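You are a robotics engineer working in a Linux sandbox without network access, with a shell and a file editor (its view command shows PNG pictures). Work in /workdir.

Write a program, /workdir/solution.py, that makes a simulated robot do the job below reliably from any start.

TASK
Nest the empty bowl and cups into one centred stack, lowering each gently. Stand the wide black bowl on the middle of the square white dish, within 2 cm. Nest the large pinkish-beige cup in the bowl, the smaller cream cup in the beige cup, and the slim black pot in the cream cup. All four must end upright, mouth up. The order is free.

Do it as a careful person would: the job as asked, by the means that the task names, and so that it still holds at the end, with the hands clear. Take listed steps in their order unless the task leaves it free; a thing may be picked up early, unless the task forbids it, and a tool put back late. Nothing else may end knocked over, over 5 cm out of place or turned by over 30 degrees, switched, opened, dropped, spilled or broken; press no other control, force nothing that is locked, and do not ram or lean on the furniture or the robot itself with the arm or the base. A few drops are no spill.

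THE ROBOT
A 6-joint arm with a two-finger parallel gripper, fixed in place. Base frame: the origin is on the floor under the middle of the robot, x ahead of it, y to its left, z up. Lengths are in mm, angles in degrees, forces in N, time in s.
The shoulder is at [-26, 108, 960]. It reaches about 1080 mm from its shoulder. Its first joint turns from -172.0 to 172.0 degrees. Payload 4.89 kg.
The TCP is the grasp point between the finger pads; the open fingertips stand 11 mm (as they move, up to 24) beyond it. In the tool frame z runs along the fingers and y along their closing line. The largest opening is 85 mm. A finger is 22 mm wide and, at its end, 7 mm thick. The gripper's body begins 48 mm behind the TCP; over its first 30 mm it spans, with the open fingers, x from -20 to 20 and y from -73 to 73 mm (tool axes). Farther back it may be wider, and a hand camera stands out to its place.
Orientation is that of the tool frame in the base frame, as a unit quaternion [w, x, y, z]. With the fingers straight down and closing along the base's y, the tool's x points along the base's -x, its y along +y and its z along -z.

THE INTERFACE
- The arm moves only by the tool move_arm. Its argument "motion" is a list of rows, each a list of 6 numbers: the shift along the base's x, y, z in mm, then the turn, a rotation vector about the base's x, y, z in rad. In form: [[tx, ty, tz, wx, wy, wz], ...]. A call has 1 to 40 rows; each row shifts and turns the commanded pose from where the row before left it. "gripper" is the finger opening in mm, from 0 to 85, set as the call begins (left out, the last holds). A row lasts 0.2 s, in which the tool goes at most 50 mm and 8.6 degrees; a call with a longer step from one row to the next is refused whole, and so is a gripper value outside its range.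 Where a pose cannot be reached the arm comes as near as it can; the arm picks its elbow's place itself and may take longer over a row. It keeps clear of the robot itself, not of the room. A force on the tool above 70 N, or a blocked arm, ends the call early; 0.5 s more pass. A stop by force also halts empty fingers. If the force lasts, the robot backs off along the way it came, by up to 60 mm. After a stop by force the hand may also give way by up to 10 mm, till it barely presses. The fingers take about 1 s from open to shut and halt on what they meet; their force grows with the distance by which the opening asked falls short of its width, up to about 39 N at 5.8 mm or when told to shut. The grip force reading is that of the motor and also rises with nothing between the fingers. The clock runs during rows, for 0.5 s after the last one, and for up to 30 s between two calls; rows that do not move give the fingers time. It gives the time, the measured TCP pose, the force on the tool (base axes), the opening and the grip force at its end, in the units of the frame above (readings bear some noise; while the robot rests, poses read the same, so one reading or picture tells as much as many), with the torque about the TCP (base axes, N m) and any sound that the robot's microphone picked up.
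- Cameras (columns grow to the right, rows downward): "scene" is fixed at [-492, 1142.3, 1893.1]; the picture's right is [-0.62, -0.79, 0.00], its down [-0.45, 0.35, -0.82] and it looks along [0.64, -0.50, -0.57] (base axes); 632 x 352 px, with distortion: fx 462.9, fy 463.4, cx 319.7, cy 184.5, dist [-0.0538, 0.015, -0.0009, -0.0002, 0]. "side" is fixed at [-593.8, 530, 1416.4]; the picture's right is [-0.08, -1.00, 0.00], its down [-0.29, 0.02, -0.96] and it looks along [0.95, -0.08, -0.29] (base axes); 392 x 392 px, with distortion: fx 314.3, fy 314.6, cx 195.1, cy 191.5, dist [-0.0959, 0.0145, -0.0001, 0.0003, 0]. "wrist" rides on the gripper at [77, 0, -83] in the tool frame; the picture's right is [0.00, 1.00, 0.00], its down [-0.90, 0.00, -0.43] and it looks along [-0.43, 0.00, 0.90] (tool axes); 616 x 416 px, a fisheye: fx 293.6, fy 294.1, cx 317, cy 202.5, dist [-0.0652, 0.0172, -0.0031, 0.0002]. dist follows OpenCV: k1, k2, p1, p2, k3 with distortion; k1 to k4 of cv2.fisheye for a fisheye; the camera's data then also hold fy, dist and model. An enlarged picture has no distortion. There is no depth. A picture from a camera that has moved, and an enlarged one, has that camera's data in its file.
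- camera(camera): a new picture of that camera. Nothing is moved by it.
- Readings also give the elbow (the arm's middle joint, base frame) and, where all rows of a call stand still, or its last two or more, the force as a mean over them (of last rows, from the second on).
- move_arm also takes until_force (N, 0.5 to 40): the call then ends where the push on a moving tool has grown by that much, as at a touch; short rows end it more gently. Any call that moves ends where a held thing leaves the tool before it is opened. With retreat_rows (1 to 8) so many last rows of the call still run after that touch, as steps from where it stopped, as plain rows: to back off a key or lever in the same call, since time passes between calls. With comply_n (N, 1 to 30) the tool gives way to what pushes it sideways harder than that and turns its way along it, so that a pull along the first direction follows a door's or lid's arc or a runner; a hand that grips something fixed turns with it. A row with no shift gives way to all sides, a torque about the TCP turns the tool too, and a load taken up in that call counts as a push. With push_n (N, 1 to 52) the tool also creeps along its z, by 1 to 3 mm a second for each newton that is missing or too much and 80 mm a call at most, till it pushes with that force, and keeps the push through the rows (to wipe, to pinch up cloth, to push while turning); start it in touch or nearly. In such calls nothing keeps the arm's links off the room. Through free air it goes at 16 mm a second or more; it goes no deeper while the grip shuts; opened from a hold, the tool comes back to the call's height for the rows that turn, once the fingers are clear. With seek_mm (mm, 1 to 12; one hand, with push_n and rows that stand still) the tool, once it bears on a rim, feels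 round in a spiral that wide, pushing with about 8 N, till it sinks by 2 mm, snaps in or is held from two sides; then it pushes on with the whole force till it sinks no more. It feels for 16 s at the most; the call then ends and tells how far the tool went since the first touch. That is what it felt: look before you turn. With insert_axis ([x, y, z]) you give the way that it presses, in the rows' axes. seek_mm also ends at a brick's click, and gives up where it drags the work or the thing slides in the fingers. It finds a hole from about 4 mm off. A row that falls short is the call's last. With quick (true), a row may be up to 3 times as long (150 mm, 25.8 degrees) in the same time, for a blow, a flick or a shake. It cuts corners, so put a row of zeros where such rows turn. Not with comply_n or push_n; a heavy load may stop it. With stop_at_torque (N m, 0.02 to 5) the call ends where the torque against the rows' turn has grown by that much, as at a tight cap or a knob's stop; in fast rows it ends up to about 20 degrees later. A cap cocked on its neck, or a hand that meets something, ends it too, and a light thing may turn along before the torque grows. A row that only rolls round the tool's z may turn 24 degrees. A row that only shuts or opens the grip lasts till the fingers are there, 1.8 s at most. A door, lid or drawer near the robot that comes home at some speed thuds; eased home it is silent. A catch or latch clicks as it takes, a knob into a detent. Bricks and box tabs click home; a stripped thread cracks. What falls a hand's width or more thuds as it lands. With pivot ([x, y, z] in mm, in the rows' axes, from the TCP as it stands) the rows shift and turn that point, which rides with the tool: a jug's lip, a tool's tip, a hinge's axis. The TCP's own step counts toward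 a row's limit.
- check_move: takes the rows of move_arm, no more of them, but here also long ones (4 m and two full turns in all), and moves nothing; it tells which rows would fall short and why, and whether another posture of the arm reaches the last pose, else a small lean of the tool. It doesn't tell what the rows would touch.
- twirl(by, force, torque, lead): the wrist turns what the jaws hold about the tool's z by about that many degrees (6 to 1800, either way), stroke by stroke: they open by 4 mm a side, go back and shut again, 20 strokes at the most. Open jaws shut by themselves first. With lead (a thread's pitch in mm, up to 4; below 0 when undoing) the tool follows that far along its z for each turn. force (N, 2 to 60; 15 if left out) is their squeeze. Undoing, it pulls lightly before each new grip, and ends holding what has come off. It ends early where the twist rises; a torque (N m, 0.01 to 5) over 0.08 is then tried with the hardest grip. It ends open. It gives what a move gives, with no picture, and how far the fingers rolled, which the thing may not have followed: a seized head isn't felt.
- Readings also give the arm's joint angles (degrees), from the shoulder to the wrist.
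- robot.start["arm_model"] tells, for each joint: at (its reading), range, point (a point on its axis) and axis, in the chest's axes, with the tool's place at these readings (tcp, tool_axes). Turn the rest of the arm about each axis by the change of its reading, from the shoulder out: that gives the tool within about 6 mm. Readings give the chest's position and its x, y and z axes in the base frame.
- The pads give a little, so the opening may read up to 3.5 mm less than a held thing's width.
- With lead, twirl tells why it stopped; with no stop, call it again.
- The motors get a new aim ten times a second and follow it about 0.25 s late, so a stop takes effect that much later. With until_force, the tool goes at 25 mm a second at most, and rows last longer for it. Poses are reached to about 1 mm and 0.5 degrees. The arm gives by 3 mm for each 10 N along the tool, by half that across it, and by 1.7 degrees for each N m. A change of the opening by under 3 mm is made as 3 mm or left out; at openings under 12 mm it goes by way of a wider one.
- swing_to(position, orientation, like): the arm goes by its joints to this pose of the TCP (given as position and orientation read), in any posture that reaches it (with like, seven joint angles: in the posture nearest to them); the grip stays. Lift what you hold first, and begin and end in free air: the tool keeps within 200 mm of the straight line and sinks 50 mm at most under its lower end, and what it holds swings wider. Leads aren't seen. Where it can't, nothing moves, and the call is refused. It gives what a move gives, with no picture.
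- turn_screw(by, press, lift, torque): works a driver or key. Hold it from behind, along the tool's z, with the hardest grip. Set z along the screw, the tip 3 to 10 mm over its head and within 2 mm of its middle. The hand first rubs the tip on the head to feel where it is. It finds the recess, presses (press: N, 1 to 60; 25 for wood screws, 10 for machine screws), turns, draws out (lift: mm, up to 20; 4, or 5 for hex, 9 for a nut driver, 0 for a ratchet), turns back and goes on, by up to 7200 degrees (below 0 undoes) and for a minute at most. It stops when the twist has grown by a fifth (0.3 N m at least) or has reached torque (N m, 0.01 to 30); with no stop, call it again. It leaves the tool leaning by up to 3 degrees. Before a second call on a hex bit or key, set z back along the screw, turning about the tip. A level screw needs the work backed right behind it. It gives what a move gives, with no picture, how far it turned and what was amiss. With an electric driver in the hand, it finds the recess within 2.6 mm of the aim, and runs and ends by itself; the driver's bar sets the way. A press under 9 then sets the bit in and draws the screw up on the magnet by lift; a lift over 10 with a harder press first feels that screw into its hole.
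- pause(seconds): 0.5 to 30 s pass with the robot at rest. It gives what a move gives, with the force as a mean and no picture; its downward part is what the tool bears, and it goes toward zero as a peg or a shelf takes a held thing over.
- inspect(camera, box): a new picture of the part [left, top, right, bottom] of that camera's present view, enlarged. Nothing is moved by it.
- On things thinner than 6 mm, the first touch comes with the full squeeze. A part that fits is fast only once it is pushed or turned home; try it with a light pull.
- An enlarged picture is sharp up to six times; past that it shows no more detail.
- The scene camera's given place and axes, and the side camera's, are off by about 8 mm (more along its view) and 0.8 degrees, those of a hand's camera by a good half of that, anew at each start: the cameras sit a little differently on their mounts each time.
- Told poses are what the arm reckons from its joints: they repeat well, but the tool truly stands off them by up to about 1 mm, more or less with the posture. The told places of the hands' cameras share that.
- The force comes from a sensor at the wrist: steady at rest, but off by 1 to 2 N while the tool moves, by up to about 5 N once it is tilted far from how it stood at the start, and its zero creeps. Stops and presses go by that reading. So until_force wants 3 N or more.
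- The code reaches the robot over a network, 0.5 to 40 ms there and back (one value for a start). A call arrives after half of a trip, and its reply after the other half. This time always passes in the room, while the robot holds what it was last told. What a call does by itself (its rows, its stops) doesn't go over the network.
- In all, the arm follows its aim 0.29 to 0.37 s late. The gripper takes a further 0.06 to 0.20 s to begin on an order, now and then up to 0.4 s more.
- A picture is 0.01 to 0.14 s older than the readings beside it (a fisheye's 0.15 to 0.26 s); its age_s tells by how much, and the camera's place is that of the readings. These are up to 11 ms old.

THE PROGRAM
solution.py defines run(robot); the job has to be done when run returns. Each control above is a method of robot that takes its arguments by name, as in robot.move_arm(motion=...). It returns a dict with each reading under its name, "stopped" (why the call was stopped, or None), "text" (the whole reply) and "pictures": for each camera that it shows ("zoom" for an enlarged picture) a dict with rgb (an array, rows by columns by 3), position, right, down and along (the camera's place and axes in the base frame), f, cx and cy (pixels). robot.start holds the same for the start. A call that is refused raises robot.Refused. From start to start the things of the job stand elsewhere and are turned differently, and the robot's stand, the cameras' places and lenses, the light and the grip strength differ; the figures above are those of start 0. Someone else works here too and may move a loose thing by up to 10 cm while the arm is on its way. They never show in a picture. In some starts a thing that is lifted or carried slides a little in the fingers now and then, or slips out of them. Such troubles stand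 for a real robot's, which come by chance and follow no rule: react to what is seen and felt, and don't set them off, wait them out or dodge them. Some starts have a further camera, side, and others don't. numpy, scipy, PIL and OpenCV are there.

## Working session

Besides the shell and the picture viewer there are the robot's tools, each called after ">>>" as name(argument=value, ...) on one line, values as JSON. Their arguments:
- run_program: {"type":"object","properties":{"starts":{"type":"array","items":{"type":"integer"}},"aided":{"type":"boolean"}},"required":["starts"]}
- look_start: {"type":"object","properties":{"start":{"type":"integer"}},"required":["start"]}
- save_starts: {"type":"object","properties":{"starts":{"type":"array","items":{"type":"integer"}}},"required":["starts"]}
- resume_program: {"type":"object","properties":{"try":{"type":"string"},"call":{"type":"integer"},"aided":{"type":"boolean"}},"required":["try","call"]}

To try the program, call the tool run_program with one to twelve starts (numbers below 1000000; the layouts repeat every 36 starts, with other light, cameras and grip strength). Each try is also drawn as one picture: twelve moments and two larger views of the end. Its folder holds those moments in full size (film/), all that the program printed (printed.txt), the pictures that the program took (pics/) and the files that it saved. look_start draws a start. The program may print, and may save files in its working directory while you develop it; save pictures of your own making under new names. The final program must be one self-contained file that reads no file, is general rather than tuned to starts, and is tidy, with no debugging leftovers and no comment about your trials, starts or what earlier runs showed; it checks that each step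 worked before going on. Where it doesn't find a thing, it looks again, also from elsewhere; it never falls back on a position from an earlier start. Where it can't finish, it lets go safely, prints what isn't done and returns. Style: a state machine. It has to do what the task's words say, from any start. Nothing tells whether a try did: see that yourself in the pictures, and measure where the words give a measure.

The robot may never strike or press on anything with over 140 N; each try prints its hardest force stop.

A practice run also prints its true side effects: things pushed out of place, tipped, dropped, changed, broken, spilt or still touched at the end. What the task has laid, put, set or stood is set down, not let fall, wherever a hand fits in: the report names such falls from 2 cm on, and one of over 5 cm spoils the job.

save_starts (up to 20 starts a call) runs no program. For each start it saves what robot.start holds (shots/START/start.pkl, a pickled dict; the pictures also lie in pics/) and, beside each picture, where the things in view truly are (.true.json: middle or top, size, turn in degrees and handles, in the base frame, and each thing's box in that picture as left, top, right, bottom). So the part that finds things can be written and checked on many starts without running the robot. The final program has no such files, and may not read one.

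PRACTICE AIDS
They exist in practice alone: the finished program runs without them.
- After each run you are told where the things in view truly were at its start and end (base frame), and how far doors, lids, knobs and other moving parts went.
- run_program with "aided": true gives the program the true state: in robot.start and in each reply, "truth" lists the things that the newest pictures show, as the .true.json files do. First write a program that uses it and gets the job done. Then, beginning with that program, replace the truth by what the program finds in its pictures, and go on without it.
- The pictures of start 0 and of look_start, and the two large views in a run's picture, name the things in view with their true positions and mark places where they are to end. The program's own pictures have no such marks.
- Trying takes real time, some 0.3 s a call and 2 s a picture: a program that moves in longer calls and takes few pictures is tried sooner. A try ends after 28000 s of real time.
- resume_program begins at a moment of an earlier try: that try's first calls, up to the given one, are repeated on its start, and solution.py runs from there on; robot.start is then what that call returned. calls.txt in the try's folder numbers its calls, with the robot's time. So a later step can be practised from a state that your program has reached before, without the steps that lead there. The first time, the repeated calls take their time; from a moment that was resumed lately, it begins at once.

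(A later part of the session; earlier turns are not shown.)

```bash
cd /workdir; cat dev/e2.py | head -50; ls runs/00[345]*/ | head -40; for r in 003 004 005; do echo == $r; cut -c1-210 runs/${r}_start0/printed.txt | head -40; done
```

```text
def run(robot):
    a=Arm(robot)
    T={k:np.array(v['centre']) for k,v in a.truth.items()}
    side=robot.start['pictures']['side']
    P=np.array([250,540,1330.])
    a.go(P,pose_R(0)); a.go(P,pose_R(0)); a.say('show')
    for g in [85,44,20,0]:
        a.grip(g,6); a.zoom(f'z_g{g}','side',a.p+[0,0,40],100)
    a.grip(85)
    a.go(P,pose_R(90)); a.zoom('z_prof','side',a.p+[0,0,100],170)
    a.go(P,pose_R(0)); a.zoom('z_front','side',a.p+[0,0,100],170)
    c=T['dosing cup']; b=T['brush cup']
    a.go([c[0],c[1],1060],pose_R(0),gripper=20)
    a.go([c[0],c[1],990],pose_R(0)); a.go([c[0],c[1],990],pose_R(0))
    a.note(robot.pause(seconds=1)); a.say('empty')
    a.go([c[0],c[1],957],pose_R(0),step=5,until_force=5); a.say('in'); a.shot('cream_in')
    for g in [28,31,34,37]:
        a.grip(g); a.say(f'g{g}'); a.shot(f'cream_{g}')
    a.go(a.p+[0,0,15],step=4); a.note(robot.pause(seconds=1)); a.say('lifted'); a.shot('cream_lift'); print(a.truth['dosing cup'])
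    a.go([c[0],c[1],1075],pose_R(0),step=20); a.go([b[0]+90,b[1],1075],pose_R(0),step=25)
    a.shot('cream_near'); print(a.truth['dosing cup']); a.zoom('z_carry','side',a.p,100)
    a.go([b[0],b[1],1075],pose_R(0),step=20); a.go([b[0],b[1],1075],pose_R(0),step=20); a.shot('cream_above')
    print(a.truth['dosing cup'])
    a.go([b[0],b[1],1000],pose_R(0),step=5,until_force=4); a.say('half'); a.shot('cream_half')
    a.go([b[0],b[1],955],pose_R(0),step=2,until_force=3); a.say('down'); a.shot('cream_down'); a.zoom('z_down','side',a.p,70)
    print(a.truth['dosing cup'],a.truth['brush cup'])
    a.grip(20); a.say('rel')
    a.go([b[0],b[1],1060],pose_R(0),step=10); a.go([b[0]+70,b[1],1060],pose_R(0)); a.shot('nested'); a.zoom('z_nested','wrist',[b[0],b[1],960],60)
    print(a.truth['dosing cup'],a.truth['brush cup'])
    # bowl: side-wall pinch with a tilted hand, camera underneath
    w=T['tint bowl']; az=np.degrees(np.arctan2(w[1],w[0]-60))
    R=pose_R(az,-20); print('axis',R[:,2])
    tang=R[:,1]
    g=np.array([w[0],w[1],942.])+tang*49
    print(robot.check_move(motion=[list(np.r_[g+[0,0,50]-a.p,Rot.from_matrix(R@a.R.T).as_rotvec()])]))
    a.go(g+[0,0,80]-R[:,2]*60,R,gripper=30); a.say('pre'); a.shot('bowl_pre')
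    a.go(g+[0,0,40],R); a.go(g+[0,0,40],R); a.note(robot.pause(seconds=1)); a.say('pre2')
    a.go(g,R,step=5,until_force=5); a.say('at'); print(a.last['joint angles'])
    a.grip(0); a.say('shut'); a.shot('bowl_shut'); print(a.truth['tint bowl'])
    a.go(g+[0,0,30],R,step=5); a.note(robot.pause(seconds=1)); a.say('lift'); a.shot('bowl_lift'); print(a.truth['tint bowl']); a.zoom('z_bowl','side',a.p,100)
    a.note(robot.pause(seconds=10)); a.shot('bowl_lift2'); print(a.truth['tint bowl'])
runs/003_start0/:
beige_over.pkl
beige_over.png
bowl_over.pkl
bowl_over.png
calls.txt
cream_after.pkl
cream_after.png
cream_exp.pkl
cream_exp.png
cream_in.pkl
cream_in.png
cream_lift.pkl
cream_lift.png
cream_lift2.pkl
cream_lift2.png
cream_over.pkl
cream_over.png
dish_over.pkl
dish_over.png
film
film.png
g0.pkl
g0.png
g20.pkl
g20.png
pics
pot_over.pkl
pot_over.png
printed.txt
solution.py
z_beige_over.pkl
z_beige_over.png
z_bowl_over.pkl
z_bowl_over.png
z_cream_over.pkl
z_cream_over.png
z_dish_over.pkl
z_dish_over.png
z_exp.pkl
== 003
/workdir/runs/003_start0 [{'name': 'tint bowl', 'centre': [549.0, 799.0, 910.0], 'size': [104.0, 99.0, 60.0], 'yaw': 42.0, 'tilt': 0, 'foot_top_z': [880.0, 940.0]}, {'name': 'pill dish', 'centre': [522.0, 438.0
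{'position': array([-593.8,  530. , 1416.4]), 'right': array([-0.08, -1.  ,  0.  ]), 'down': array([-0.29,  0.02, -0.96]), 'along': array([ 0.95, -0.08, -0.29]), 'f': 2991.2, 'cx': 192.0, 'cy': -238.4, 'age_s':
over t 3.8 p [429.1, -43.4, 1060.3] F [0.0, 0.5, 0.0] T [-0.08, 0.01, -0.01] open 85.3 gf 0.1 stop None
3.244166135787964 dict_keys(['stopped', 'text', 'time', 'position', 'orientation', 'contact_force', 'torque', 'opening', 'gripper_force', 'joint angles', 'elbow', "joints allow a turn about the tool's z of", 'c
time: 3.8
position: [429.1, -43.4, 1060.3]
orientation: [0.0, 0.0, 1.0, 0.0]
contact_force: [0.0, 0.5, 0.0]
torque: [-0.08, 0.01, -0.01]
opening: 85.3
gripper_force: 0.1
joint angles: [-27.9, -19.4, 0.0, 118.0, 98.6, 90.0, -27.9]
elbow: [-61.1, 72.0, 1361.0]
joints allow a turn about the tool's z of: [200.0, -140.0]
chest position: [0.1, 0.0, 960.0]
chest axes: [[1.0, -0.0001, 0.0], [0.0001, 1.0, 0.0], [0.0, 0.0, 1.0]]
{'position': array([ 350.8,  -43.6, 1143.5]), 'right': array([-0.,  1.,  0.]), 'down': array([0.9 , 0.  , 0.43]), 'along': array([ 0.43,  0.  , -0.9 ]), 'f': 957.5, 'cx': 306.0, 'cy': 368.4, 'age_s': 0.238, 'rg
g20 t 6.2 p [429.1, -43.2, 1060.3] F [0.0, 0.2, 0.1] T [-0.04, 0.0, 0.0] open 19.7 gf 0.1 stop None
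g0 t 8.0 p [429.1, -43.2, 1060.3] F [0.0, 0.4, 0.3] T [-0.07, 0.01, 0.0] open 0.0 gf 31.3 stop None
g20 t 9.7 p [429.1, -43.2, 1060.3] F [0.0, 0.2, 0.4] T [-0.04, 0.01, 0.0] open 20.1 gf 0.0 stop None
low t 11.1 p [429.2, -42.1, 989.8] F [-0.2, 0.1, 0.3] T [-0.04, -0.03, 0.0] open 20.1 gf 0.0 stop None
in t 13.2 p [429.1, -42.8, 963.0] F [0.1, -0.1, 1.0] T [-0.01, 0.01, 0.02] open 19.7 gf 0.1 stop None
g24 t 14.7 p [429.1, -42.8, 963.1] F [-0.3, 0.1, 0.5] T [-0.01, -0.04, 0.02] open 23.1 gf 0.2 stop None
g27.5 t 16.1 p [429.1, -42.9, 963.1] F [-0.3, -0.2, 2.9] T [0.05, 0.01, 0.02] open 27.2 gf 0.1 stop None
g31 t 17.4 p [429.1, -42.9, 962.8] F [-0.3, 0.0, 2.4] T [0.01, -0.06, 0.02] open 32.0 gf 0.0 stop None
g34.5 t 19.3 p [429.0, -42.8, 962.5] F [-0.2, -0.1, 0.3] T [0.01, -0.03, 0.01] open 33.7 gf 0.9 stop None
g38 t 21.4 p [429.0, -42.8, 962.7] F [0.1, -0.1, 0.4] T [-0.01, 0.0, 0.02] open 34.7 gf 0.1 stop None
g41.5 t 23.4 p [429.0, -42.8, 963.1] F [0.0, 0.0, 0.6] T [-0.03, -0.02, 0.01] open 39.4 gf 0.1 stop None
g45 t 24.7 p [428.9, -42.8, 963.0] F [0.0, 0.3, -0.2] T [-0.04, -0.01, 0.01] open 44.5 gf 0.0 stop None
pause t 26.3 p [428.9, -42.8, 963.0] F [0.1, -0.1, 0.1] T [0.0, 0.0, 0.01] open 44.5 gf 0.1 stop None
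lift t 27.9 p [429.5, -43.4, 977.1] F [0.1, -0.1, -1.0] T [-0.01, 0.01, -0.02] open 44.5 gf 0.1 stop None
pause t 29.4 p [429.4, -43.3, 978.1] F [-0.3, 0.2, -0.9] T [-0.04, -0.05, -0.01] open 44.5 gf 0.1 stop None
{'name': 'dosing cup', 'centre': [429.0, -43.0, 933.0], 'size': [56.0, 53.0, 75.0], 'yaw': 144.0, 'tilt': 0, 'foot_top_z': [895.0, 970.0]}
pause t 40.0 p [429.4, -43.3, 978.1] F [-0.2, -0.2, -0.9] T [0.01, -0.03, -0.01] open 44.5 gf 0.0 stop None
{'name': 'dosing cup', 'centre': [429.0, -43.0, 933.0], 'size': [56.0, 53.0, 75.0], 'yaw': 144.0, 'tilt': 0, 'foot_top_z': [895.0, 970.0]}
down t 42.5 p [429.3, -43.5, 962.9] F [-0.3, 0.0, 1.1] T [0.01, -0.07, 0.01] open 44.5 gf 0.1 stop stopped in row 10: the force on the tool changed by as much as was asked; the commanded pose now lies on the ro
time: 42.5
position: [429.3, -43.5, 962.9]
orientation: [0.001, 0.003, 1.0, 0.0]
contact_force: [-0.3, 0.0, 1.1]
== 004
show t 3.1 p [250.2, 540.6, 1330.0] F [0.0, 0.0, -0.2] T [-0.01, -0.01, -0.01] open 85.3 gf 0.1 stop None
empty t 30.1 p [429.4, -42.4, 990.3] F [-0.3, 0.1, 0.2] T [-0.02, -0.04, 0.01] open 20.4 gf 0.0 stop None
in t 32.4 p [428.6, -44.0, 956.8] F [0.3, -0.2, 0.5] T [0.03, 0.04, -0.01] open 20.4 gf 0.0 stop None
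g28 t 33.9 p [428.5, -44.1, 956.8] F [0.4, -0.1, 0.6] T [0.02, 0.06, 0.0] open 28.6 gf 0.1 stop None
g31 t 35.1 p [428.5, -44.0, 956.8] F [0.1, -0.4, 0.6] T [0.07, 0.01, 0.01] open 31.3 gf 0.1 stop None
g34 t 36.4 p [428.5, -44.0, 956.8] F [0.1, 0.0, 0.5] T [0.0, 0.02, 0.0] open 34.3 gf 0.1 stop None
g37 t 37.7 p [428.5, -44.0, 956.8] F [0.3, -0.2, 0.8] T [0.03, 0.04, 0.0] open 37.1 gf 0.0 stop None
lifted t 41.0 p [428.5, -43.9, 971.5] F [0.1, 0.1, -0.4] T [-0.02, 0.02, 0.0] open 37.1 gf 0.2 stop None
{'name': 'dosing cup', 'centre': [471.0, -116.0, 918.0], 'size': [56.0, 53.0, 75.0], 'yaw': 147.0, 'tilt': 0, 'foot_top_z': [880.0, 955.0]}
{'name': 'dosing cup', 'centre': [471.0, -116.0, 918.0], 'size': [56.0, 53.0, 75.0], 'yaw': 147.0, 'tilt': 0, 'foot_top_z': [880.0, 955.0]}
{'name': 'dosing cup', 'centre': [471.0, -116.0, 918.0], 'size': [56.0, 53.0, 75.0], 'yaw': 147.0, 'tilt': 0, 'foot_top_z': [880.0, 955.0]}
half t 53.7 p [497.6, 244.2, 999.9] F [-0.1, -0.1, 0.3] T [0.02, -0.02, 0.0] open 37.1 gf 0.0 stop None
down t 55.9 p [497.7, 244.1, 988.8] F [0.1, -0.2, 0.4] T [0.04, -0.01, 0.02] open 37.1 gf 0.1 stop stopped in row 8: the force on the tool changed by as much as was asked; the commanded pose now lies on the row
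{'name': 'dosing cup', 'centre': [471.0, -116.0, 918.0], 'size': [56.0, 53.0, 75.0], 'yaw': 147.0, 'tilt': 0, 'foot_top_z': [880.0, 955.0]} {'name': 'brush cup', 'centre': [497.0, 244.0, 928.0], 'size': [72.0, 
rel t 57.6 p [497.0, 244.5, 989.0] F [0.4, -0.4, 0.3] T [0.07, 0.05, 0.02] open 20.1 gf 0.0 stop None
{'name': 'dosing cup', 'centre': [471.0, -116.0, 918.0], 'size': [56.0, 53.0, 75.0], 'yaw': 147.0, 'tilt': 0, 'foot_top_z': [880.0, 955.0]} {'name': 'brush cup', 'centre': [497.0, 244.0, 928.0], 'size': [72.0, 
axis [ 0.18  0.29 -0.94]
{'stopped': None, 'text': 'every row is in reach', 'every row is in reach': '', 'truth': [{'name': 'tint bowl', 'centre': [549.0, 799.0, 910.0], 'size': [104.0, 99.0, 60.0], 'yaw': 42.0, 'tilt': 0, 'foot_top_z'
pre t 65.7 p [495.1, 806.4, 1078.8] F [-0.4, -0.5, -0.1] T [0.07, -0.06, -0.01] open 29.9 gf 0.0 stop None
pre2 t 69.8 p [507.3, 824.6, 982.7] F [-0.6, -0.2, 0.2] T [0.03, -0.07, -0.03] open 30.3 gf 0.0 stop None
at t 72.4 p [507.5, 824.6, 941.8] F [-0.4, 0.0, 0.8] T [-0.05, -0.03, -0.02] open 29.9 gf 0.0 stop None
[52.9, 58.3, 0.0, 38.8, 117.1, 88.3, -5.1]
shut t 74.3 p [507.6, 824.4, 942.4] F [-0.1, 0.0, 0.9] T [-0.08, -0.11, 0.01] open 7.1 gf 38.7 stop None
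{'name': 'tint bowl', 'centre': [551.0, 806.0, 910.0], 'size': [104.0, 99.0, 60.0], 'yaw': 51.0, 'tilt': 0, 'foot_top_z': [880.0, 941.0]}
lift t 77.9 p [506.2, 824.4, 971.4] F [-0.3, -0.1, -1.1] T [0.04, -0.01, -0.02] open 6.5 gf 38.1 stop None
{'name': 'tint bowl', 'centre': [547.0, 806.0, 935.0], 'size': [104.0, 99.0, 60.0], 'yaw': 49.0, 'tilt': 7, 'foot_top_z': [899.0, 971.0]}
{'name': 'tint bowl', 'centre': [547.0, 806.0, 934.0], 'size': [104.0, 99.0, 60.0], 'yaw': 49.0, 'tilt': 7, 'foot_top_z': [898.0, 971.0]}
== 005
brush cup probe t 12.4 p [491.6, 151.4, 951.9] F [-0.8, 0.2, 0.9] T [0.0, -0.06, 0.01] open 0.0 gf 29.8 stop stopped in row 19: the force on the tool changed by as much as was asked; the commanded pose now lies
tip depth 47.10000000000002
dosing cup probe t 23.4 p [429.3, -43.6, 935.9] F [-0.4, 0.0, 0.8] T [-0.01, -0.06, 0.01] open 0.0 gf 30.2 stop stopped in row 17: the force on the tool changed by as much as was asked; the commanded pose now l
tip depth 43.10000000000002
===== 14 27
in t 31.2 p [428.8, -43.1, 964.0] F [-0.2, -0.2, 0.3] T [0.02, -0.03, 0.02] open 11.9 gf 0.0 stop None
g27 t 32.8 p [428.8, -43.1, 964.1] F [0.0, 0.0, 0.8] T [-0.02, -0.01, 0.02] open 26.9 gf 0.2 stop None
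lifted t 36.0 p [428.7, -43.1, 979.3] F [0.3, 0.0, -1.1] T [0.01, 0.03, -0.01] open 26.9 gf 0.1 stop None
{'name': 'dosing cup', 'centre': [429.0, -43.0, 933.0], 'size': [56.0, 53.0, 75.0], 'yaw': 147.0, 'tilt': 0, 'foot_top_z': [895.0, 970.0]}
{'name': 'dosing cup', 'centre': [581.0, 151.0, 1029.0], 'size': [56.0, 53.0, 75.0], 'yaw': 147.0, 'tilt': 0, 'foot_top_z': [991.0, 1067.0]}
{'name': 'dosing cup', 'centre': [491.0, 150.0, 1029.0], 'size': [56.0, 53.0, 75.0], 'yaw': 147.0, 'tilt': 0, 'foot_top_z': [991.0, 1067.0]}
half t 47.4 p [490.7, 150.5, 1000.1] F [-0.2, -0.1, 0.0] T [0.02, -0.02, 0.0] open 26.9 gf 0.0 stop None
down t 52.5 p [490.9, 150.6, 969.4] F [0.0, 0.2, 0.5] T [0.0, -0.03, 0.01] open 26.9 gf 0.1 stop stopped in row 23: the force on the tool changed by as much as was asked; the commanded pose now lies on the row'
{'name': 'dosing cup', 'centre': [491.0, 150.0, 923.0], 'size': [56.0, 53.0, 75.0], 'yaw': 147.0, 'tilt': 1, 'foot_top_z': [885.0, 961.0]} {'name': 'brush cup', 'centre': [491.0, 151.0, 928.0], 'size': [72.0, 6
rel t 54.5 p [490.8, 150.6, 969.4] F [-0.1, -0.5, 0.4] T [0.09, -0.01, -0.01] open 11.9 gf 0.1 stop None
{'name': 'dosing cup', 'centre': [490.0, 150.0, 923.0], 'size': [56.0, 53.0, 75.0], 'yaw': 147.0, 'tilt': 0, 'foot_top_z': [885.0, 960.0]} {'name': 'brush cup', 'centre': [491.0, 151.0, 928.0], 'size': [72.0, 6
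===== 14 32
in t 65.4 p [489.7, 150.4, 969.7] F [-0.1, 0.0, 0.5] T [0.0, -0.02, 0.0] open 11.9 gf 0.0 stop None
g32 t 67.1 p [489.7, 150.4, 969.7] F [0.1, -0.3, -0.1] T [0.05, 0.0, 0.0] open 32.6 gf 0.2 stop None
lifted t 70.3 p [489.9, 150.2, 984.1] F [-0.6, -0.7, -0.6] T [0.1, -0.09, -0.01] open 32.6 gf 0.0 stop None
{'name': 'dosing cup', 'centre': [490.0, 150.0, 937.0], 'size': [56.0, 53.0, 75.0], 'yaw': 146.0, 'tilt': 0, 'foot_top_z': [900.0, 975.0]}
{'name': 'dosing cup', 'centre': [582.0, 151.0, 1028.0], 'size': [56.0, 53.0, 75.0], 'yaw': 146.0, 'tilt': 1, 'foot_top_z': [990.0, 1066.0]}
{'name': 'dosing cup', 'centre': [491.0, 152.0, 1028.0], 'size': [56.0, 53.0, 75.0], 'yaw': 146.0, 'tilt': 1, 'foot_top_z': [990.0, 1066.0]}
half t 80.8 p [491.8, 151.0, 1000.2] F [-0.4, -0.1, 0.2] T [0.02, -0.07, 0.01] open 32.6 gf 0.0 stop None
down t 85.9 p [491.2, 151.4, 969.4] F [-0.4, -0.4, 0.4] T [0.08, -0.05, 0.01] open 32.6 gf 0.0 stop stopped in row 23: the force on the tool changed by as much as was asked; the commanded pose now lies on the r
{'name': 'dosing cup', 'centre': [491.0, 152.0, 923.0], 'size': [56.0, 53.0, 75.0], 'yaw': 146.0, 'tilt': 0, 'foot_top_z': [885.0, 961.0]} {'name': 'brush cup', 'centre': [491.0, 151.0, 928.0], 'size': [72.0, 6
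rel t 87.8 p [491.1, 151.5, 969.5] F [-0.1, -0.3, 0.4] T [0.04, -0.02, -0.01] open 11.6 gf 0.0 stop None
{'name': 'dosing cup', 'centre': [492.0, 152.0, 923.0], 'size': [56.0, 53.0, 75.0], 'yaw': 144.0, 'tilt': 0, 'foot_top_z': [885.0, 960.0]} {'name': 'brush cup', 'centre': [491.0, 151.0, 928.0], 'size': [72.0, 6
===== 6 38
in t 98.2 p [491.9, 151.9, 978.3] F [-0.5, 0.3, -0.1] T [-0.04, -0.09, 0.01] open 11.6 gf 0.1 stop None
g38 t 99.9 p [491.9, 151.9, 978.2] F [-0.7, -0.1, 0.0] T [0.03, -0.12, 0.0] open 39.1 gf 0.0 stop None
lifted t 103.1 p [491.6, 151.9, 993.3] F [0.0, 0.0, -0.9] T [0.01, 0.0, -0.01] open 39.1 gf 0.1 stop None
{'name': 'dosing cup', 'centre': [492.0, 152.0, 939.0], 'size': [56.0, 53.0, 75.0], 'yaw': 144.0, 'tilt': 0, 'foot_top_z': [901.0, 977.0]}
{'name': 'dosing cup', 'centre': [582.0, 151.0, 1020.0], 'size': [56.0, 53.0, 75.0], 'yaw': 144.0, 'tilt': 1, 'foot_top_z': [982.0, 1058.0]}
{'name': 'dosing cup', 'centre': [491.0, 151.0, 1021.0], 'size': [56.0, 53.0, 75.0], 'yaw': 144.0, 'tilt': 0, 'foot_top_z': [983.0, 1059.0]}
half t 113.1 p [491.5, 150.6, 1000.4] F [-0.4, -0.1, 0.4] T [0.01, -0.07, 0.0] open 39.1 gf 0.0 stop None
down t 117.4 p [491.7, 151.2, 977.5] F [0.7, -0.4, 2.0] T [0.02, 0.07, -0.02] open 34.3 gf 0.2 stop stopped in row 19: the force on the tool changed by as much as was asked; the commanded pose now lies on the r
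{'name': 'dosing cup', 'centre': [492.0, 151.0, 923.0], 'size': [56.0, 53.0, 75.0], 'yaw': 144.0, 'tilt': 0, 'foot_top_z': [885.0, 960.0]} {'name': 'brush cup', 'centre': [491.0, 151.0, 928.0], 'size': [72.0, 6
rel t 119.1 p [491.0, 151.1, 976.8] F [0.2, -0.5, -0.1] T [0.08, 0.01, 0.01] open 11.9 gf 0.2 stop None
{'name': 'dosing cup', 'centre': [492.0, 154.0, 923.0], 'size': [56.0, 53.0, 75.0], 'yaw': 144.0, 'tilt': 0, 'foot_top_z': [885.0, 960.0]} {'name': 'brush cup', 'centre': [491.0, 151.0, 928.0], 'size': [72.0, 6
```

```bash
cd /workdir && cat dev/main.py | sed -n 1,450p
```

```text
"""Nests the black bowl, the beige cup, the cream cup and the black pot on the white dish.

The wrist camera is calibrated on the counter's grain. Each thing is found by laying its outline
over the pictures, and is lowered until the wrist feels it stand. Units are mm, degrees and N.
"""
from collections import Counter, namedtuple
from itertools import combinations, product

import cv2
import numpy as np
from scipy.optimize import least_squares
from scipy.spatial.transform import Rotation

# The things: outer radius (for the dish, half the side) at the top and at the base, height, floor.
Thing = namedtuple("Thing", "name top base height floor")
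DISH = Thing("white dish", 54.8, 50.0, 14.0, 4.0)
BOWL = Thing("black bowl", 51.5, 43.3, 60.0, 5.0)
BEIGE = Thing("beige cup", 35.6, 29.9, 95.0, 5.0)
CREAM = Thing("cream cup", 27.6, 23.5, 75.0, 5.0)
POT = Thing("black pot", 21.6, 18.2, 100.0, 5.0)
STACK = (DISH, BOWL, BEIGE, CREAM, POT)
WALL = 2.7

# Finger openings to come in, to hold and to let go, and how far the tips reach below the rim.
# The bowl is pinched by its wall. The cream cup sinks below the beige one's rim, so it is held
# from inside. The pot is held by the end that will stand out of the stack.
Grip = namedtuple("Grip", "enter hold leave depth")
GRIPS = {BOWL: Grip(30, 0, 25, 22), BEIGE: Grip(85, 0, 85, 28),
         CREAM: Grip(10, 26, 10, 15), POT: Grip(66, 0, 56, 14)}
SLANT_GRIP = Grip(80, 0, 80, 40)

Calibration = namedtuple("Calibration", "mount counter grey")
FIRST_GUESS = Calibration(np.zeros(6), 880.0, np.full(3, 145.0))
Sighting = namedtuple("Sighting", "foot yaw score shown")
Pose = namedtuple("Pose", "position tool")

UP = np.array([0.0, 0.0, 1.0])
FINGERS_DOWN = np.diag([-1.0, 1.0, -1.0])
CAMERA = np.array([77.0, 0.0, -83.0])
UPPER_ARM, FOREARM, MAX_STRETCH = 425.0, 392.0, 806.0
FREE_HEIGHT = 170.0     # of the empty hand over the counter, between two places
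CARRY_HEIGHT = 130.0    # of a carried thing's foot over the counter
MIN_SCORE = 0.24        # edge support from which an outline counts as seen
OFF_CENTRE = 6.0        # by which a thing may stand off the middle of the one below it
MAX_VISITS = 10         # of one state for one thing


class Stuck(Exception):
    """The job cannot go on."""


# ---------------------------------------------------------------- geometry

def unit(vectors):
    return vectors / (np.linalg.norm(vectors, axis=-1, keepdims=True) + 1e-12)


def apart(a, b):
    """Horizontal distance."""
    return np.linalg.norm((a - b)[..., :2], axis=-1)


def bearing(vector):
    return np.degrees(np.arctan2(vector[1], vector[0]))


def wrapped(angle):
    return (angle + 180.0) % 360.0 - 180.0


def rotation(axis, angles):
    """Matrix of a turn about the axis "x", "y" or "z"; a stack of them for several angles."""
    return Rotation.from_rotvec(np.multiply.outer(angles, np.eye(3)["xyz".index(axis)]), degrees=True).as_matrix()


def tool_axes(heading, slant=0.0, roll=0.0):
    """Fingers down and closing across the heading, their tips slanted towards it."""
    return rotation("z", heading) @ FINGERS_DOWN @ rotation("x", roll) @ rotation("y", -slant)


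def heading_of(tool):
    return bearing(tool[:, 1]) - 90.0


def fingertip(opening):
    """How far the fingertips stand beyond the TCP."""
    return np.interp(opening, [0, 20, 44, 60, 72, 85], [24, 23.8, 21.7, 18.7, 15.5, 11])


def ring(radius, height, radians):
    return np.stack([radius * np.cos(radians), radius * np.sin(radians), np.full_like(radians, height)], -1)


def plan_grid(low, high, pitch, height):
    x, y = np.meshgrid(np.arange(low[0], high[0], pitch), np.arange(low[1], high[1], pitch), indexing="ij")
    return np.stack([x, y, np.full_like(x, height)], -1)


def footprint(thing):
    """Radius of the circle that the thing covers."""
    return 1.35 * thing.top if thing is DISH else thing.top


# ---------------------------------------------------------------- pictures

def sample(image, pixels):
    """The image's values at the given pixels, zero outside it."""
    flat = pixels.reshape(-1, 2).astype(np.float32)
    rows = np.pad(flat, ((0, -len(flat) % 1024), (0, 0))).reshape(-1, 1024, 2)
    values = cv2.remap(image, rows, None, cv2.INTER_LINEAR).reshape(-1, *image.shape[2:])
    return values[:len(flat)].reshape(pixels.shape[:-1] + image.shape[2:])


class View:
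    """A picture of the wrist camera, with the place from which it was taken."""

    def __init__(self, picture, hand, opening, calibration):
        self.picture, self.hand, self.opening = picture, hand, opening
        self.rgb = np.asarray(picture["rgb"], np.float32)
        axes = np.array([picture["right"], picture["down"], picture["along"]], float).T
        self.told = np.array(picture["position"], float), Rotation.from_matrix(axes).as_matrix()
        self.adopt(calibration)

    def placed(self, mount):
        """The camera's position and axes, given its shift and turn on the mount."""
        eye, axes = self.told
        return eye + axes @ mount[:3], axes @ Rotation.from_rotvec(mount[3:6], degrees=True).as_matrix()

    def adopt(self, calibration):
        """Takes over a calibration and marks what the lens shows clear of the fingers."""
        self.eye, self.axes = self.placed(calibration.mount)
        self.grey, self.maps = calibration.grey, {}
        self.clear = np.zeros(self.rgb.shape[:2], np.float32)
        cv2.circle(self.clear, (round(self.picture["cx"]), round(self.picture["cy"])), round(self.picture["f"]), 1, -1)
        self.clear[:2] = self.clear[-2:] = 0
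        tip, gap = fingertip(self.opening), self.opening / 2
        finger = (((-11, 11), (gap, gap + 7), (tip - 8, tip)),
                  ((-11, 11), (gap, gap + 14), (tip - 42, tip - 7)),
                  ((-14, 14), (gap + 2, gap + 20), (tip - 80, tip - 42)),
                  ((-16, 16), (20, 75), (-90, tip - 68)))
        for side, spans in product((1, -1), finger):
            box = np.array(list(product(*(np.linspace(*span, 5) for span in spans)))) * [1, side, 1]
            self.hide(self.hand.position + box @ self.hand.tool.T)

    def hide(self, points):
        """Marks the part of the picture that lies behind a convex body."""
        hull = cv2.convexHull(np.round(self.project(points)).astype(np.int32))
        cv2.fillConvexPoly(self.clear, hull, 0)
        cv2.polylines(self.clear, [hull], True, 0, 4)

    def project(self, points):
        lens = self.picture
        x, y, z = np.moveaxis(((points - self.eye) @ self.axes).astype(np.float32), -1, 0)
        off_axis = np.hypot(x, y) + 1e-6
        angle = np.minimum(np.arctan2(off_axis, z), 1.5)
        scale = angle * np.polyval(np.float32([*lens["dist"][3::-1], 1.0]), angle * angle) / off_axis
        return np.stack([lens["f"] * x * scale + lens["cx"], lens["fy"] * y * scale + lens["cy"]], -1) - 0.5

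    def edges(self, spread):
        """Strength (up to 1) times the cosine and sine of twice each edge's direction."""
        if spread not in self.maps:
            light_and_hue = np.float32([[0.33, 0.33, 0.33], [1.5, -1.5, 0.0], [0.6, 0.6, -1.2]])
            image = cv2.GaussianBlur(self.rgb @ light_and_hue.T, (0, 0), 0.7)
            gx, gy = (cv2.Sobel(image, -1, *order, scale=1 / 8) for order in ((1, 0), (0, 1)))
            xx, yy, xy = (gx * gx).sum(2), (gy * gy).sum(2), (gx * gy).sum(2)
            size = np.sqrt(xx + yy) + 1e-6
            field = np.dstack([yy - xx, -2 * xy]) / (size * (size + 12))[..., None]
            self.maps[spread] = cv2.GaussianBlur(field, (0, 0), spread)
        return self.maps[spread]

    def paint(self, thing):
        """Where the picture has the thing's colour, judged against the counter's grey."""
        if thing not in self.maps:
            red, green, blue = np.moveaxis(cv2.GaussianBlur(self.rgb, (0, 0), 1.2) / self.grey, -1, 0)
            light = (red + green + blue) / 3 + 1e-3
            pink, yellow = (red - green) / light, (green - blue) / light
            if thing is DISH:
                mask = (light > 1.0) & (np.abs(pink) < 0.09) & (np.abs(yellow) < 0.09)
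            elif thing is BEIGE:
                mask = (light > 0.15) & (pink > 0.055) & (pink > 0.9 * yellow) & (yellow > -0.02)
            elif thing is CREAM:
                mask = (light > 0.15) & (yellow > 0.04) & (yellow > pink) & (pink > -0.03)
            else:
                mask = light < 0.6
            self.maps[thing] = mask.astype(np.float32)
        return self.maps[thing]


# ---------------------------------------------------------------- calibration

def grain(view, grid):
    """The fine texture of the counter in plan view, and where the view shows it well."""
    pixels = view.project(grid)
    plan = sample(np.log(view.rgb.mean(2) + 8), pixels)
    detail = cv2.GaussianBlur(plan, (0, 0), 0.8) - cv2.GaussianBlur(plan, (0, 0), 3)
    steep = np.linalg.norm(grid - view.eye, axis=-1) < 1.6 * (view.eye[2] - grid[..., 2])
    return np.clip(detail, -0.08, 0.08), steep & (sample(view.clear, pixels) > 0.5)


def grain_matches(first, second, reach, half=12):
    """Cells of the first plan view, and by how many cells their texture is shifted in the second."""
    cells, shifts, far = [], [], half + reach
    shared = (first[1] & second[1])[far:-far:2 * half, far:-far:2 * half]
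    for a, b in np.argwhere(shared) * 2 * half + far:
        patch = first[0][a - half:a + half + 1, b - half:b + half + 1]
        if not 0.004 < patch.std() < 0.04:
            continue
        fit = cv2.matchTemplate(second[0][a - far:a + far + 1, b - far:b + far + 1], patch, cv2.TM_CCOEFF_NORMED)
        i, j = np.unravel_index(fit.argmax(), fit.shape)
        if fit[i, j] > 0.6 and min(i, j) > 0 and max(i, j) < 2 * reach:
            peak = [(u - w) / (2 * (u - 2 * v + w) - 1e-9) for u, v, w in (fit[i - 1:i + 2, j], fit[i, j - 1:j + 2])]
            cells.append((a, b))
            shifts.append((i - reach + peak[0], j - reach + peak[1], 0.0))
    return np.array(cells), np.array(shifts)


def ray_misses(state, pairs):
    """How far matched rays miss each other on the counter, for a mount error and a counter height."""
    misses = [(state - np.r_[FIRST_GUESS.mount, FIRST_GUESS.counter]) / [10, 10, 10, 1, 1, 1, 20]]
    for (first, rays), (second, seen) in pairs:
        eye, axes = first.placed(state)
        rays = rays @ axes.T
        spots = eye + rays * (state[6] - eye[2]) / rays[:, 2:]
        eye, axes = second.placed(state)
        misses.append(300 * (unit(spots - eye) @ axes - seen).ravel())
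    return np.concatenate(misses)


def calibrate(views, pitch=1.5):
    """The camera's error on its mount and the counter's height and colour; None if too little matches."""
    eyes = np.array([view.eye for view in views])
    state = np.r_[FIRST_GUESS.mount, FIRST_GUESS.counter]
    for reach in (18, 3):
        grid = plan_grid(eyes.min(0) - 300, eyes.max(0) + 300, pitch, state[6])
        plans = [(view, grain(view, grid)) for view in views]
        pairs, colours = [], []
        for (first, first_plan), (second, second_plan) in combinations(plans, 2):
            cells, shifts = grain_matches(first_plan, second_plan, reach)
            if len(cells):
                spots = grid[cells[:, 0], cells[:, 1]]
                pairs.append([(view, unit(points - view.eye) @ view.axes)
                              for view, points in ((first, spots), (second, spots + shifts * pitch))])
                colours.extend(sample(first.rgb, first.project(spots)))
        if len(colours) < 60:
            return None
        for loss in ("soft_l1", "cauchy"):
            state = least_squares(ray_misses, state, loss=loss, f_scale=0.4, args=(pairs,)).x
        calibration = Calibration(state[:6], state[6], np.median(colours, axis=0))
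        for view in views:
            view.adopt(calibration)
    return calibration


# ---------------------------------------------------------------- finding things

def vessel_outline(thing, eyes, n):
    """Curves that a vessel shows to each of the eyes, in its own frame, with their segments' weights."""
    facing = np.arctan2(eyes[:, 1:2], eyes[:, :1])
    cone = thing.base + (thing.top - thing.base) * eyes[:, 2:] / thing.height
    limb = np.arccos(np.clip(cone / (np.hypot(eyes[:, :1], eyes[:, 1:2]) + 1e-6), -1, 1))
    sweep = np.linspace(-np.pi, np.pi, 4 * n + 1)
    outside, near = limb > 0.3, np.abs(sweep[1:] + sweep[:-1]) / 2 < limb
    curves = [(ring(thing.top, thing.height, facing + sweep), np.where(near, 0.4, 1.0)),
              (ring(thing.top - WALL, thing.height, facing + sweep), np.where(near, 1.0, 0.7 * (thing is not BOWL))),
              (ring(thing.base, 0.0, facing + limb * np.linspace(-1, 1, 2 * n + 1)), outside)]
    share = np.linspace(0, 1, n + 1)[:, None]
    for side in (facing + limb, facing - limb):
        curves.append((ring(thing.base, 0.0, side) * (1 - share) + ring(thing.top, thing.height, side) * share, outside))
    if thing in (BEIGE, CREAM):
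        floor, eye = ring(thing.base - WALL, thing.floor, facing + sweep), eyes[:, None]
        mouth = floor + (eye - floor) * (thing.height - thing.floor) / np.maximum(eye[..., 2:] - thing.floor, 1)
        shows = np.hypot(mouth[..., 0], mouth[..., 1]) < thing.top - WALL - 1
        curves.append((floor, shows[:, 1:] & shows[:, :-1]))
    return curves


def dish_outline(thing, eyes, n):
    """The same for the square dish."""
    curves = []
    for out in ring(1.0, 0.0, np.arange(4) * np.pi / 2):
        side = out + np.linspace(-0.78, 0.78, n + 1)[None, :, None] * np.cross(UP, out)
        outside = (eyes @ out - thing.top > 0.35 * eyes[:, 2])[:, None]
        curves += [(side * thing.top + UP * thing.height, 1.0),
                   (side * (thing.top - WALL) + UP * thing.height, 0.3),
                   (side * thing.base, outside)]
    return curves


def rate(views, thing, feet, turns, spread, n):
    """For each pose, the mean edge support of its outline, and how many outlines' worth are in sight."""
    total = shown = 0.0
    for view in views:
        eyes = ((view.eye - feet)[:, None] @ turns)[:, 0]
        support = seen = whole = 0.0
        for points, weight in (dish_outline if thing is DISH else vessel_outline)(thing, eyes, n):
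            pixels = view.project(feet[:, None] + points @ turns.transpose(0, 2, 1))
            middle = (pixels[:, 1:] + pixels[:, :-1]) / 2
            dx, dy = np.moveaxis(np.diff(pixels, axis=1), -1, 0)
            length = np.hypot(dx, dy) + 1e-6
            field, clear = sample(view.edges(spread), middle), weight * sample(view.clear, middle)
            support += (clear * (field[..., 0] * (dx * dx - dy * dy) + field[..., 1] * 2 * dx * dy) / length).sum(1)
            seen += (clear * length).sum(1)
            whole += (weight * length).sum(1)
        total, shown = total + support / whole, shown + seen / whole
    return total / (shown + 0.15), shown


def tone(views, thing, feet):
    """For each place, the share of the thing's body that has its colour in the views."""
    heights = np.linspace(0.3, 1.0, 10)[:, None] * (thing.floor if thing is DISH else thing.height)
    body = feet[:, None] + ring(0.65 * thing.top, 0.0, np.arange(10) * 2.4) + UP * heights
    right = seen = 0.0
    for view in views:
        pixels = view.project(body)
        clear = sample(view.clear, pixels)
        right, seen = right + (clear * sample(view.paint(thing), pixels)).mean(1), seen + clear.mean(1)
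    return right / (seen + 0.1)


def refine(views, thing, foot, yaw=0.0, free_height=False):
    """The best fit of the outline within a few mm of a place."""
    span = np.arange(-2.0, 3.0)
    moves = np.array(list(product(span, span, span if free_height else [0], [-1.5, 0, 1.5] if thing is DISH else [0])))
    pose = np.r_[foot, yaw]
    for step in (2.0, 1.0, 0.5, 0.25):
        poses = pose + moves * step
        scores, shown = rate(views, thing, poses[:, :3], rotation("z", poses[:, 3]), 1.5 if step > 1 else 0.5, 16)
        best = scores.argmax()
        pose = poses[best]
    return Sighting(pose[:3], pose[3], scores[best], shown[best])


def convincing(sighting):
    return sighting.score > MIN_SCORE and sighting.shown > 0.4


def find(views, thing, feet):
    """The most convincing sighting of the thing standing at one of the given places, or None."""
    feet = feet[tone(views, thing, feet) > 0.45]
    if not len(feet):
        return None
    yaws = np.arange(0.0, 90.0, 9.0) if thing is DISH else np.zeros(1)
    scores = np.array([rate(views, thing, feet, rotation("z", [yaw]), 2.0, 4)[0] for yaw in yaws])
    yaws, scores = yaws[scores.argmax(0)], scores.max(0)
    found = []
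    for _ in range(5):
        best = scores.argmax()
        if scores[best] <= 0:
            break
        sighting = refine(views, thing, feet[best], yaws[best])
        colour = tone(views, thing, sighting.foot[None])[0]
        if convincing(sighting) and colour > 0.6:
            found.append((sighting.score * colour, sighting))
        scores[apart(feet, feet[best]) < 12] = 0
    return max(found, key=lambda entry: entry[0])[1] if found else None


# ---------------------------------------------------------------- the arm

class Arm:
    """Moves of the tool, and the room that the hand and the links take."""

    def __init__(self, robot):
        self.robot, self.reading = robot, robot.start
        self.shoulder = np.add(robot.start["chest position"], robot.start["arm_model"]["point"][0])

    @property
    def pose(self):
        w, x, y, z = self.reading["orientation"]
        return Pose(np.array(self.reading["position"], float), Rotation.from_quat([x, y, z, w]).as_matrix())

    @property
    def opening(self):
        return self.reading["opening"]

    @property
    def load_left(self):
        return "left the tool" in (self.reading["stopped"] or "")

    def azimuth(self, point):
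        return bearing(point - self.shoulder)

    def polar(self, azimuth, radius, height):
        return np.r_[self.shoulder[:2], 0.0] + rotation("z", azimuth) @ [radius, 0.0, height]

    def wrist(self, pose):
        """From the shoulder: the last wrist joint, the one before it, the forearm's end, and the elbow's axis."""
        last = pose.position - 242 * pose.tool[:, 2] - self.shoulder
        swing = np.arctan2(last[1], last[0]) - np.arcsin(min(134 / np.hypot(*last[:2]), 1.0))
        across = np.array([-np.sin(swing), np.cos(swing), 0.0])
        middle = last - 100 * unit(np.cross(pose.tool[:, 2], across))
        return last, middle, middle - 134 * across, across

    def reaches(self, pose):
        last, _, end, _ = self.wrist(pose)
        return np.hypot(*last[:2]) > 250 and np.linalg.norm(end) <= MAX_STRETCH

    def drawn_in(self, pose):
        """The pose, moved towards the robot as far as its reach demands."""
        while np.linalg.norm(self.wrist(pose)[2]) > MAX_STRETCH + 2:
            pose = Pose(pose.position - unit((pose.position - self.shoulder) * [1, 1, 0]), pose.tool)
        return pose

    @staticmethod
    def hand_balls(pose, opening):
        """Balls (x, y, z, radius) that cover the gripper and its camera."""
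        tip, gap = fingertip(opening), opening / 2
        balls = [(0, 0, -90, 45), (80, 0, -95, 22), (-48, 0, -100, 25), (0, 0, -160, 45)]
        for side in (1, -1):
            balls += [(0, side * (gap + 5), tip - 10, 12), (0, side * (gap + 9), tip - 35, 14),
                      (0, side * (40 + gap / 3), -60, 22)]
        balls = np.array(balls, float)
        return np.c_[pose.position + balls[:, :3] @ pose.tool.T, balls[:, 3]]

    def link_balls(self, pose):
        """Balls that cover the upper arm, the forearm and the wrist."""
        last, middle, end, across = self.wrist(pose)
        span = np.linalg.norm(end)
        along = (UPPER_ARM ** 2 - FOREARM ** 2 + span ** 2) / (2 * span)
        elbow = unit(end) * along + np.cross(unit(end), across) * np.sqrt(max(UPPER_ARM ** 2 - along ** 2, 0.0))
        links = ((138 * across, elbow + 138 * across, 55), (elbow, end, 42), (end, middle, 45), (middle, last, 45))
        return np.array([(*(self.shoulder + point), radius)
                         for start, stop, radius in links for point in np.linspace(start, stop, 12)])

    def follow(self, path, **options):
        """Goes through the poses and comes to rest; False if it was stopped on the way."""
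        path = [self.pose] + [self.drawn_in(pose) for pose in path]
        rows = [np.r_[b.position - a.position, Rotation.from_matrix(b.tool @ a.tool.T).as_rotvec()].tolist()
                for a, b in zip(path, path[1:])] + [[0.0] * 6] * 2
        for first in range(0, len(rows), 40):
            self.reading = self.robot.move_arm(motion=rows[first:first + 40], **options)
            if self.reading["stopped"]:
                if "until_force" not in options and not self.load_left:
                    raise Stuck(f"the arm was {self.reading['stopped']}")
                return False
        return True

    def straight(self, position, tool=None, step=20.0, **options):
        """A straight move of so many mm a row."""
        start = self.pose
        turn = Rotation.from_matrix((start.tool if tool is None else tool) @ start.tool.T).as_rotvec()
        count = int(max(np.linalg.norm(position - start.position) / step, np.degrees(np.linalg.norm(turn)) / 7)) + 1
        return self.follow([Pose(start.position + share * (position - start.position),
                                 Rotation.from_rotvec(share * turn).as_matrix() @ start.tool)
                            for share in np.arange(1, count + 1) / count], **options)

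    def rise(self, height, step=20.0):
        position = self.pose.position
        return position[2] > height - 3 or self.straight(np.r_[position[:2], height], step=step)
```

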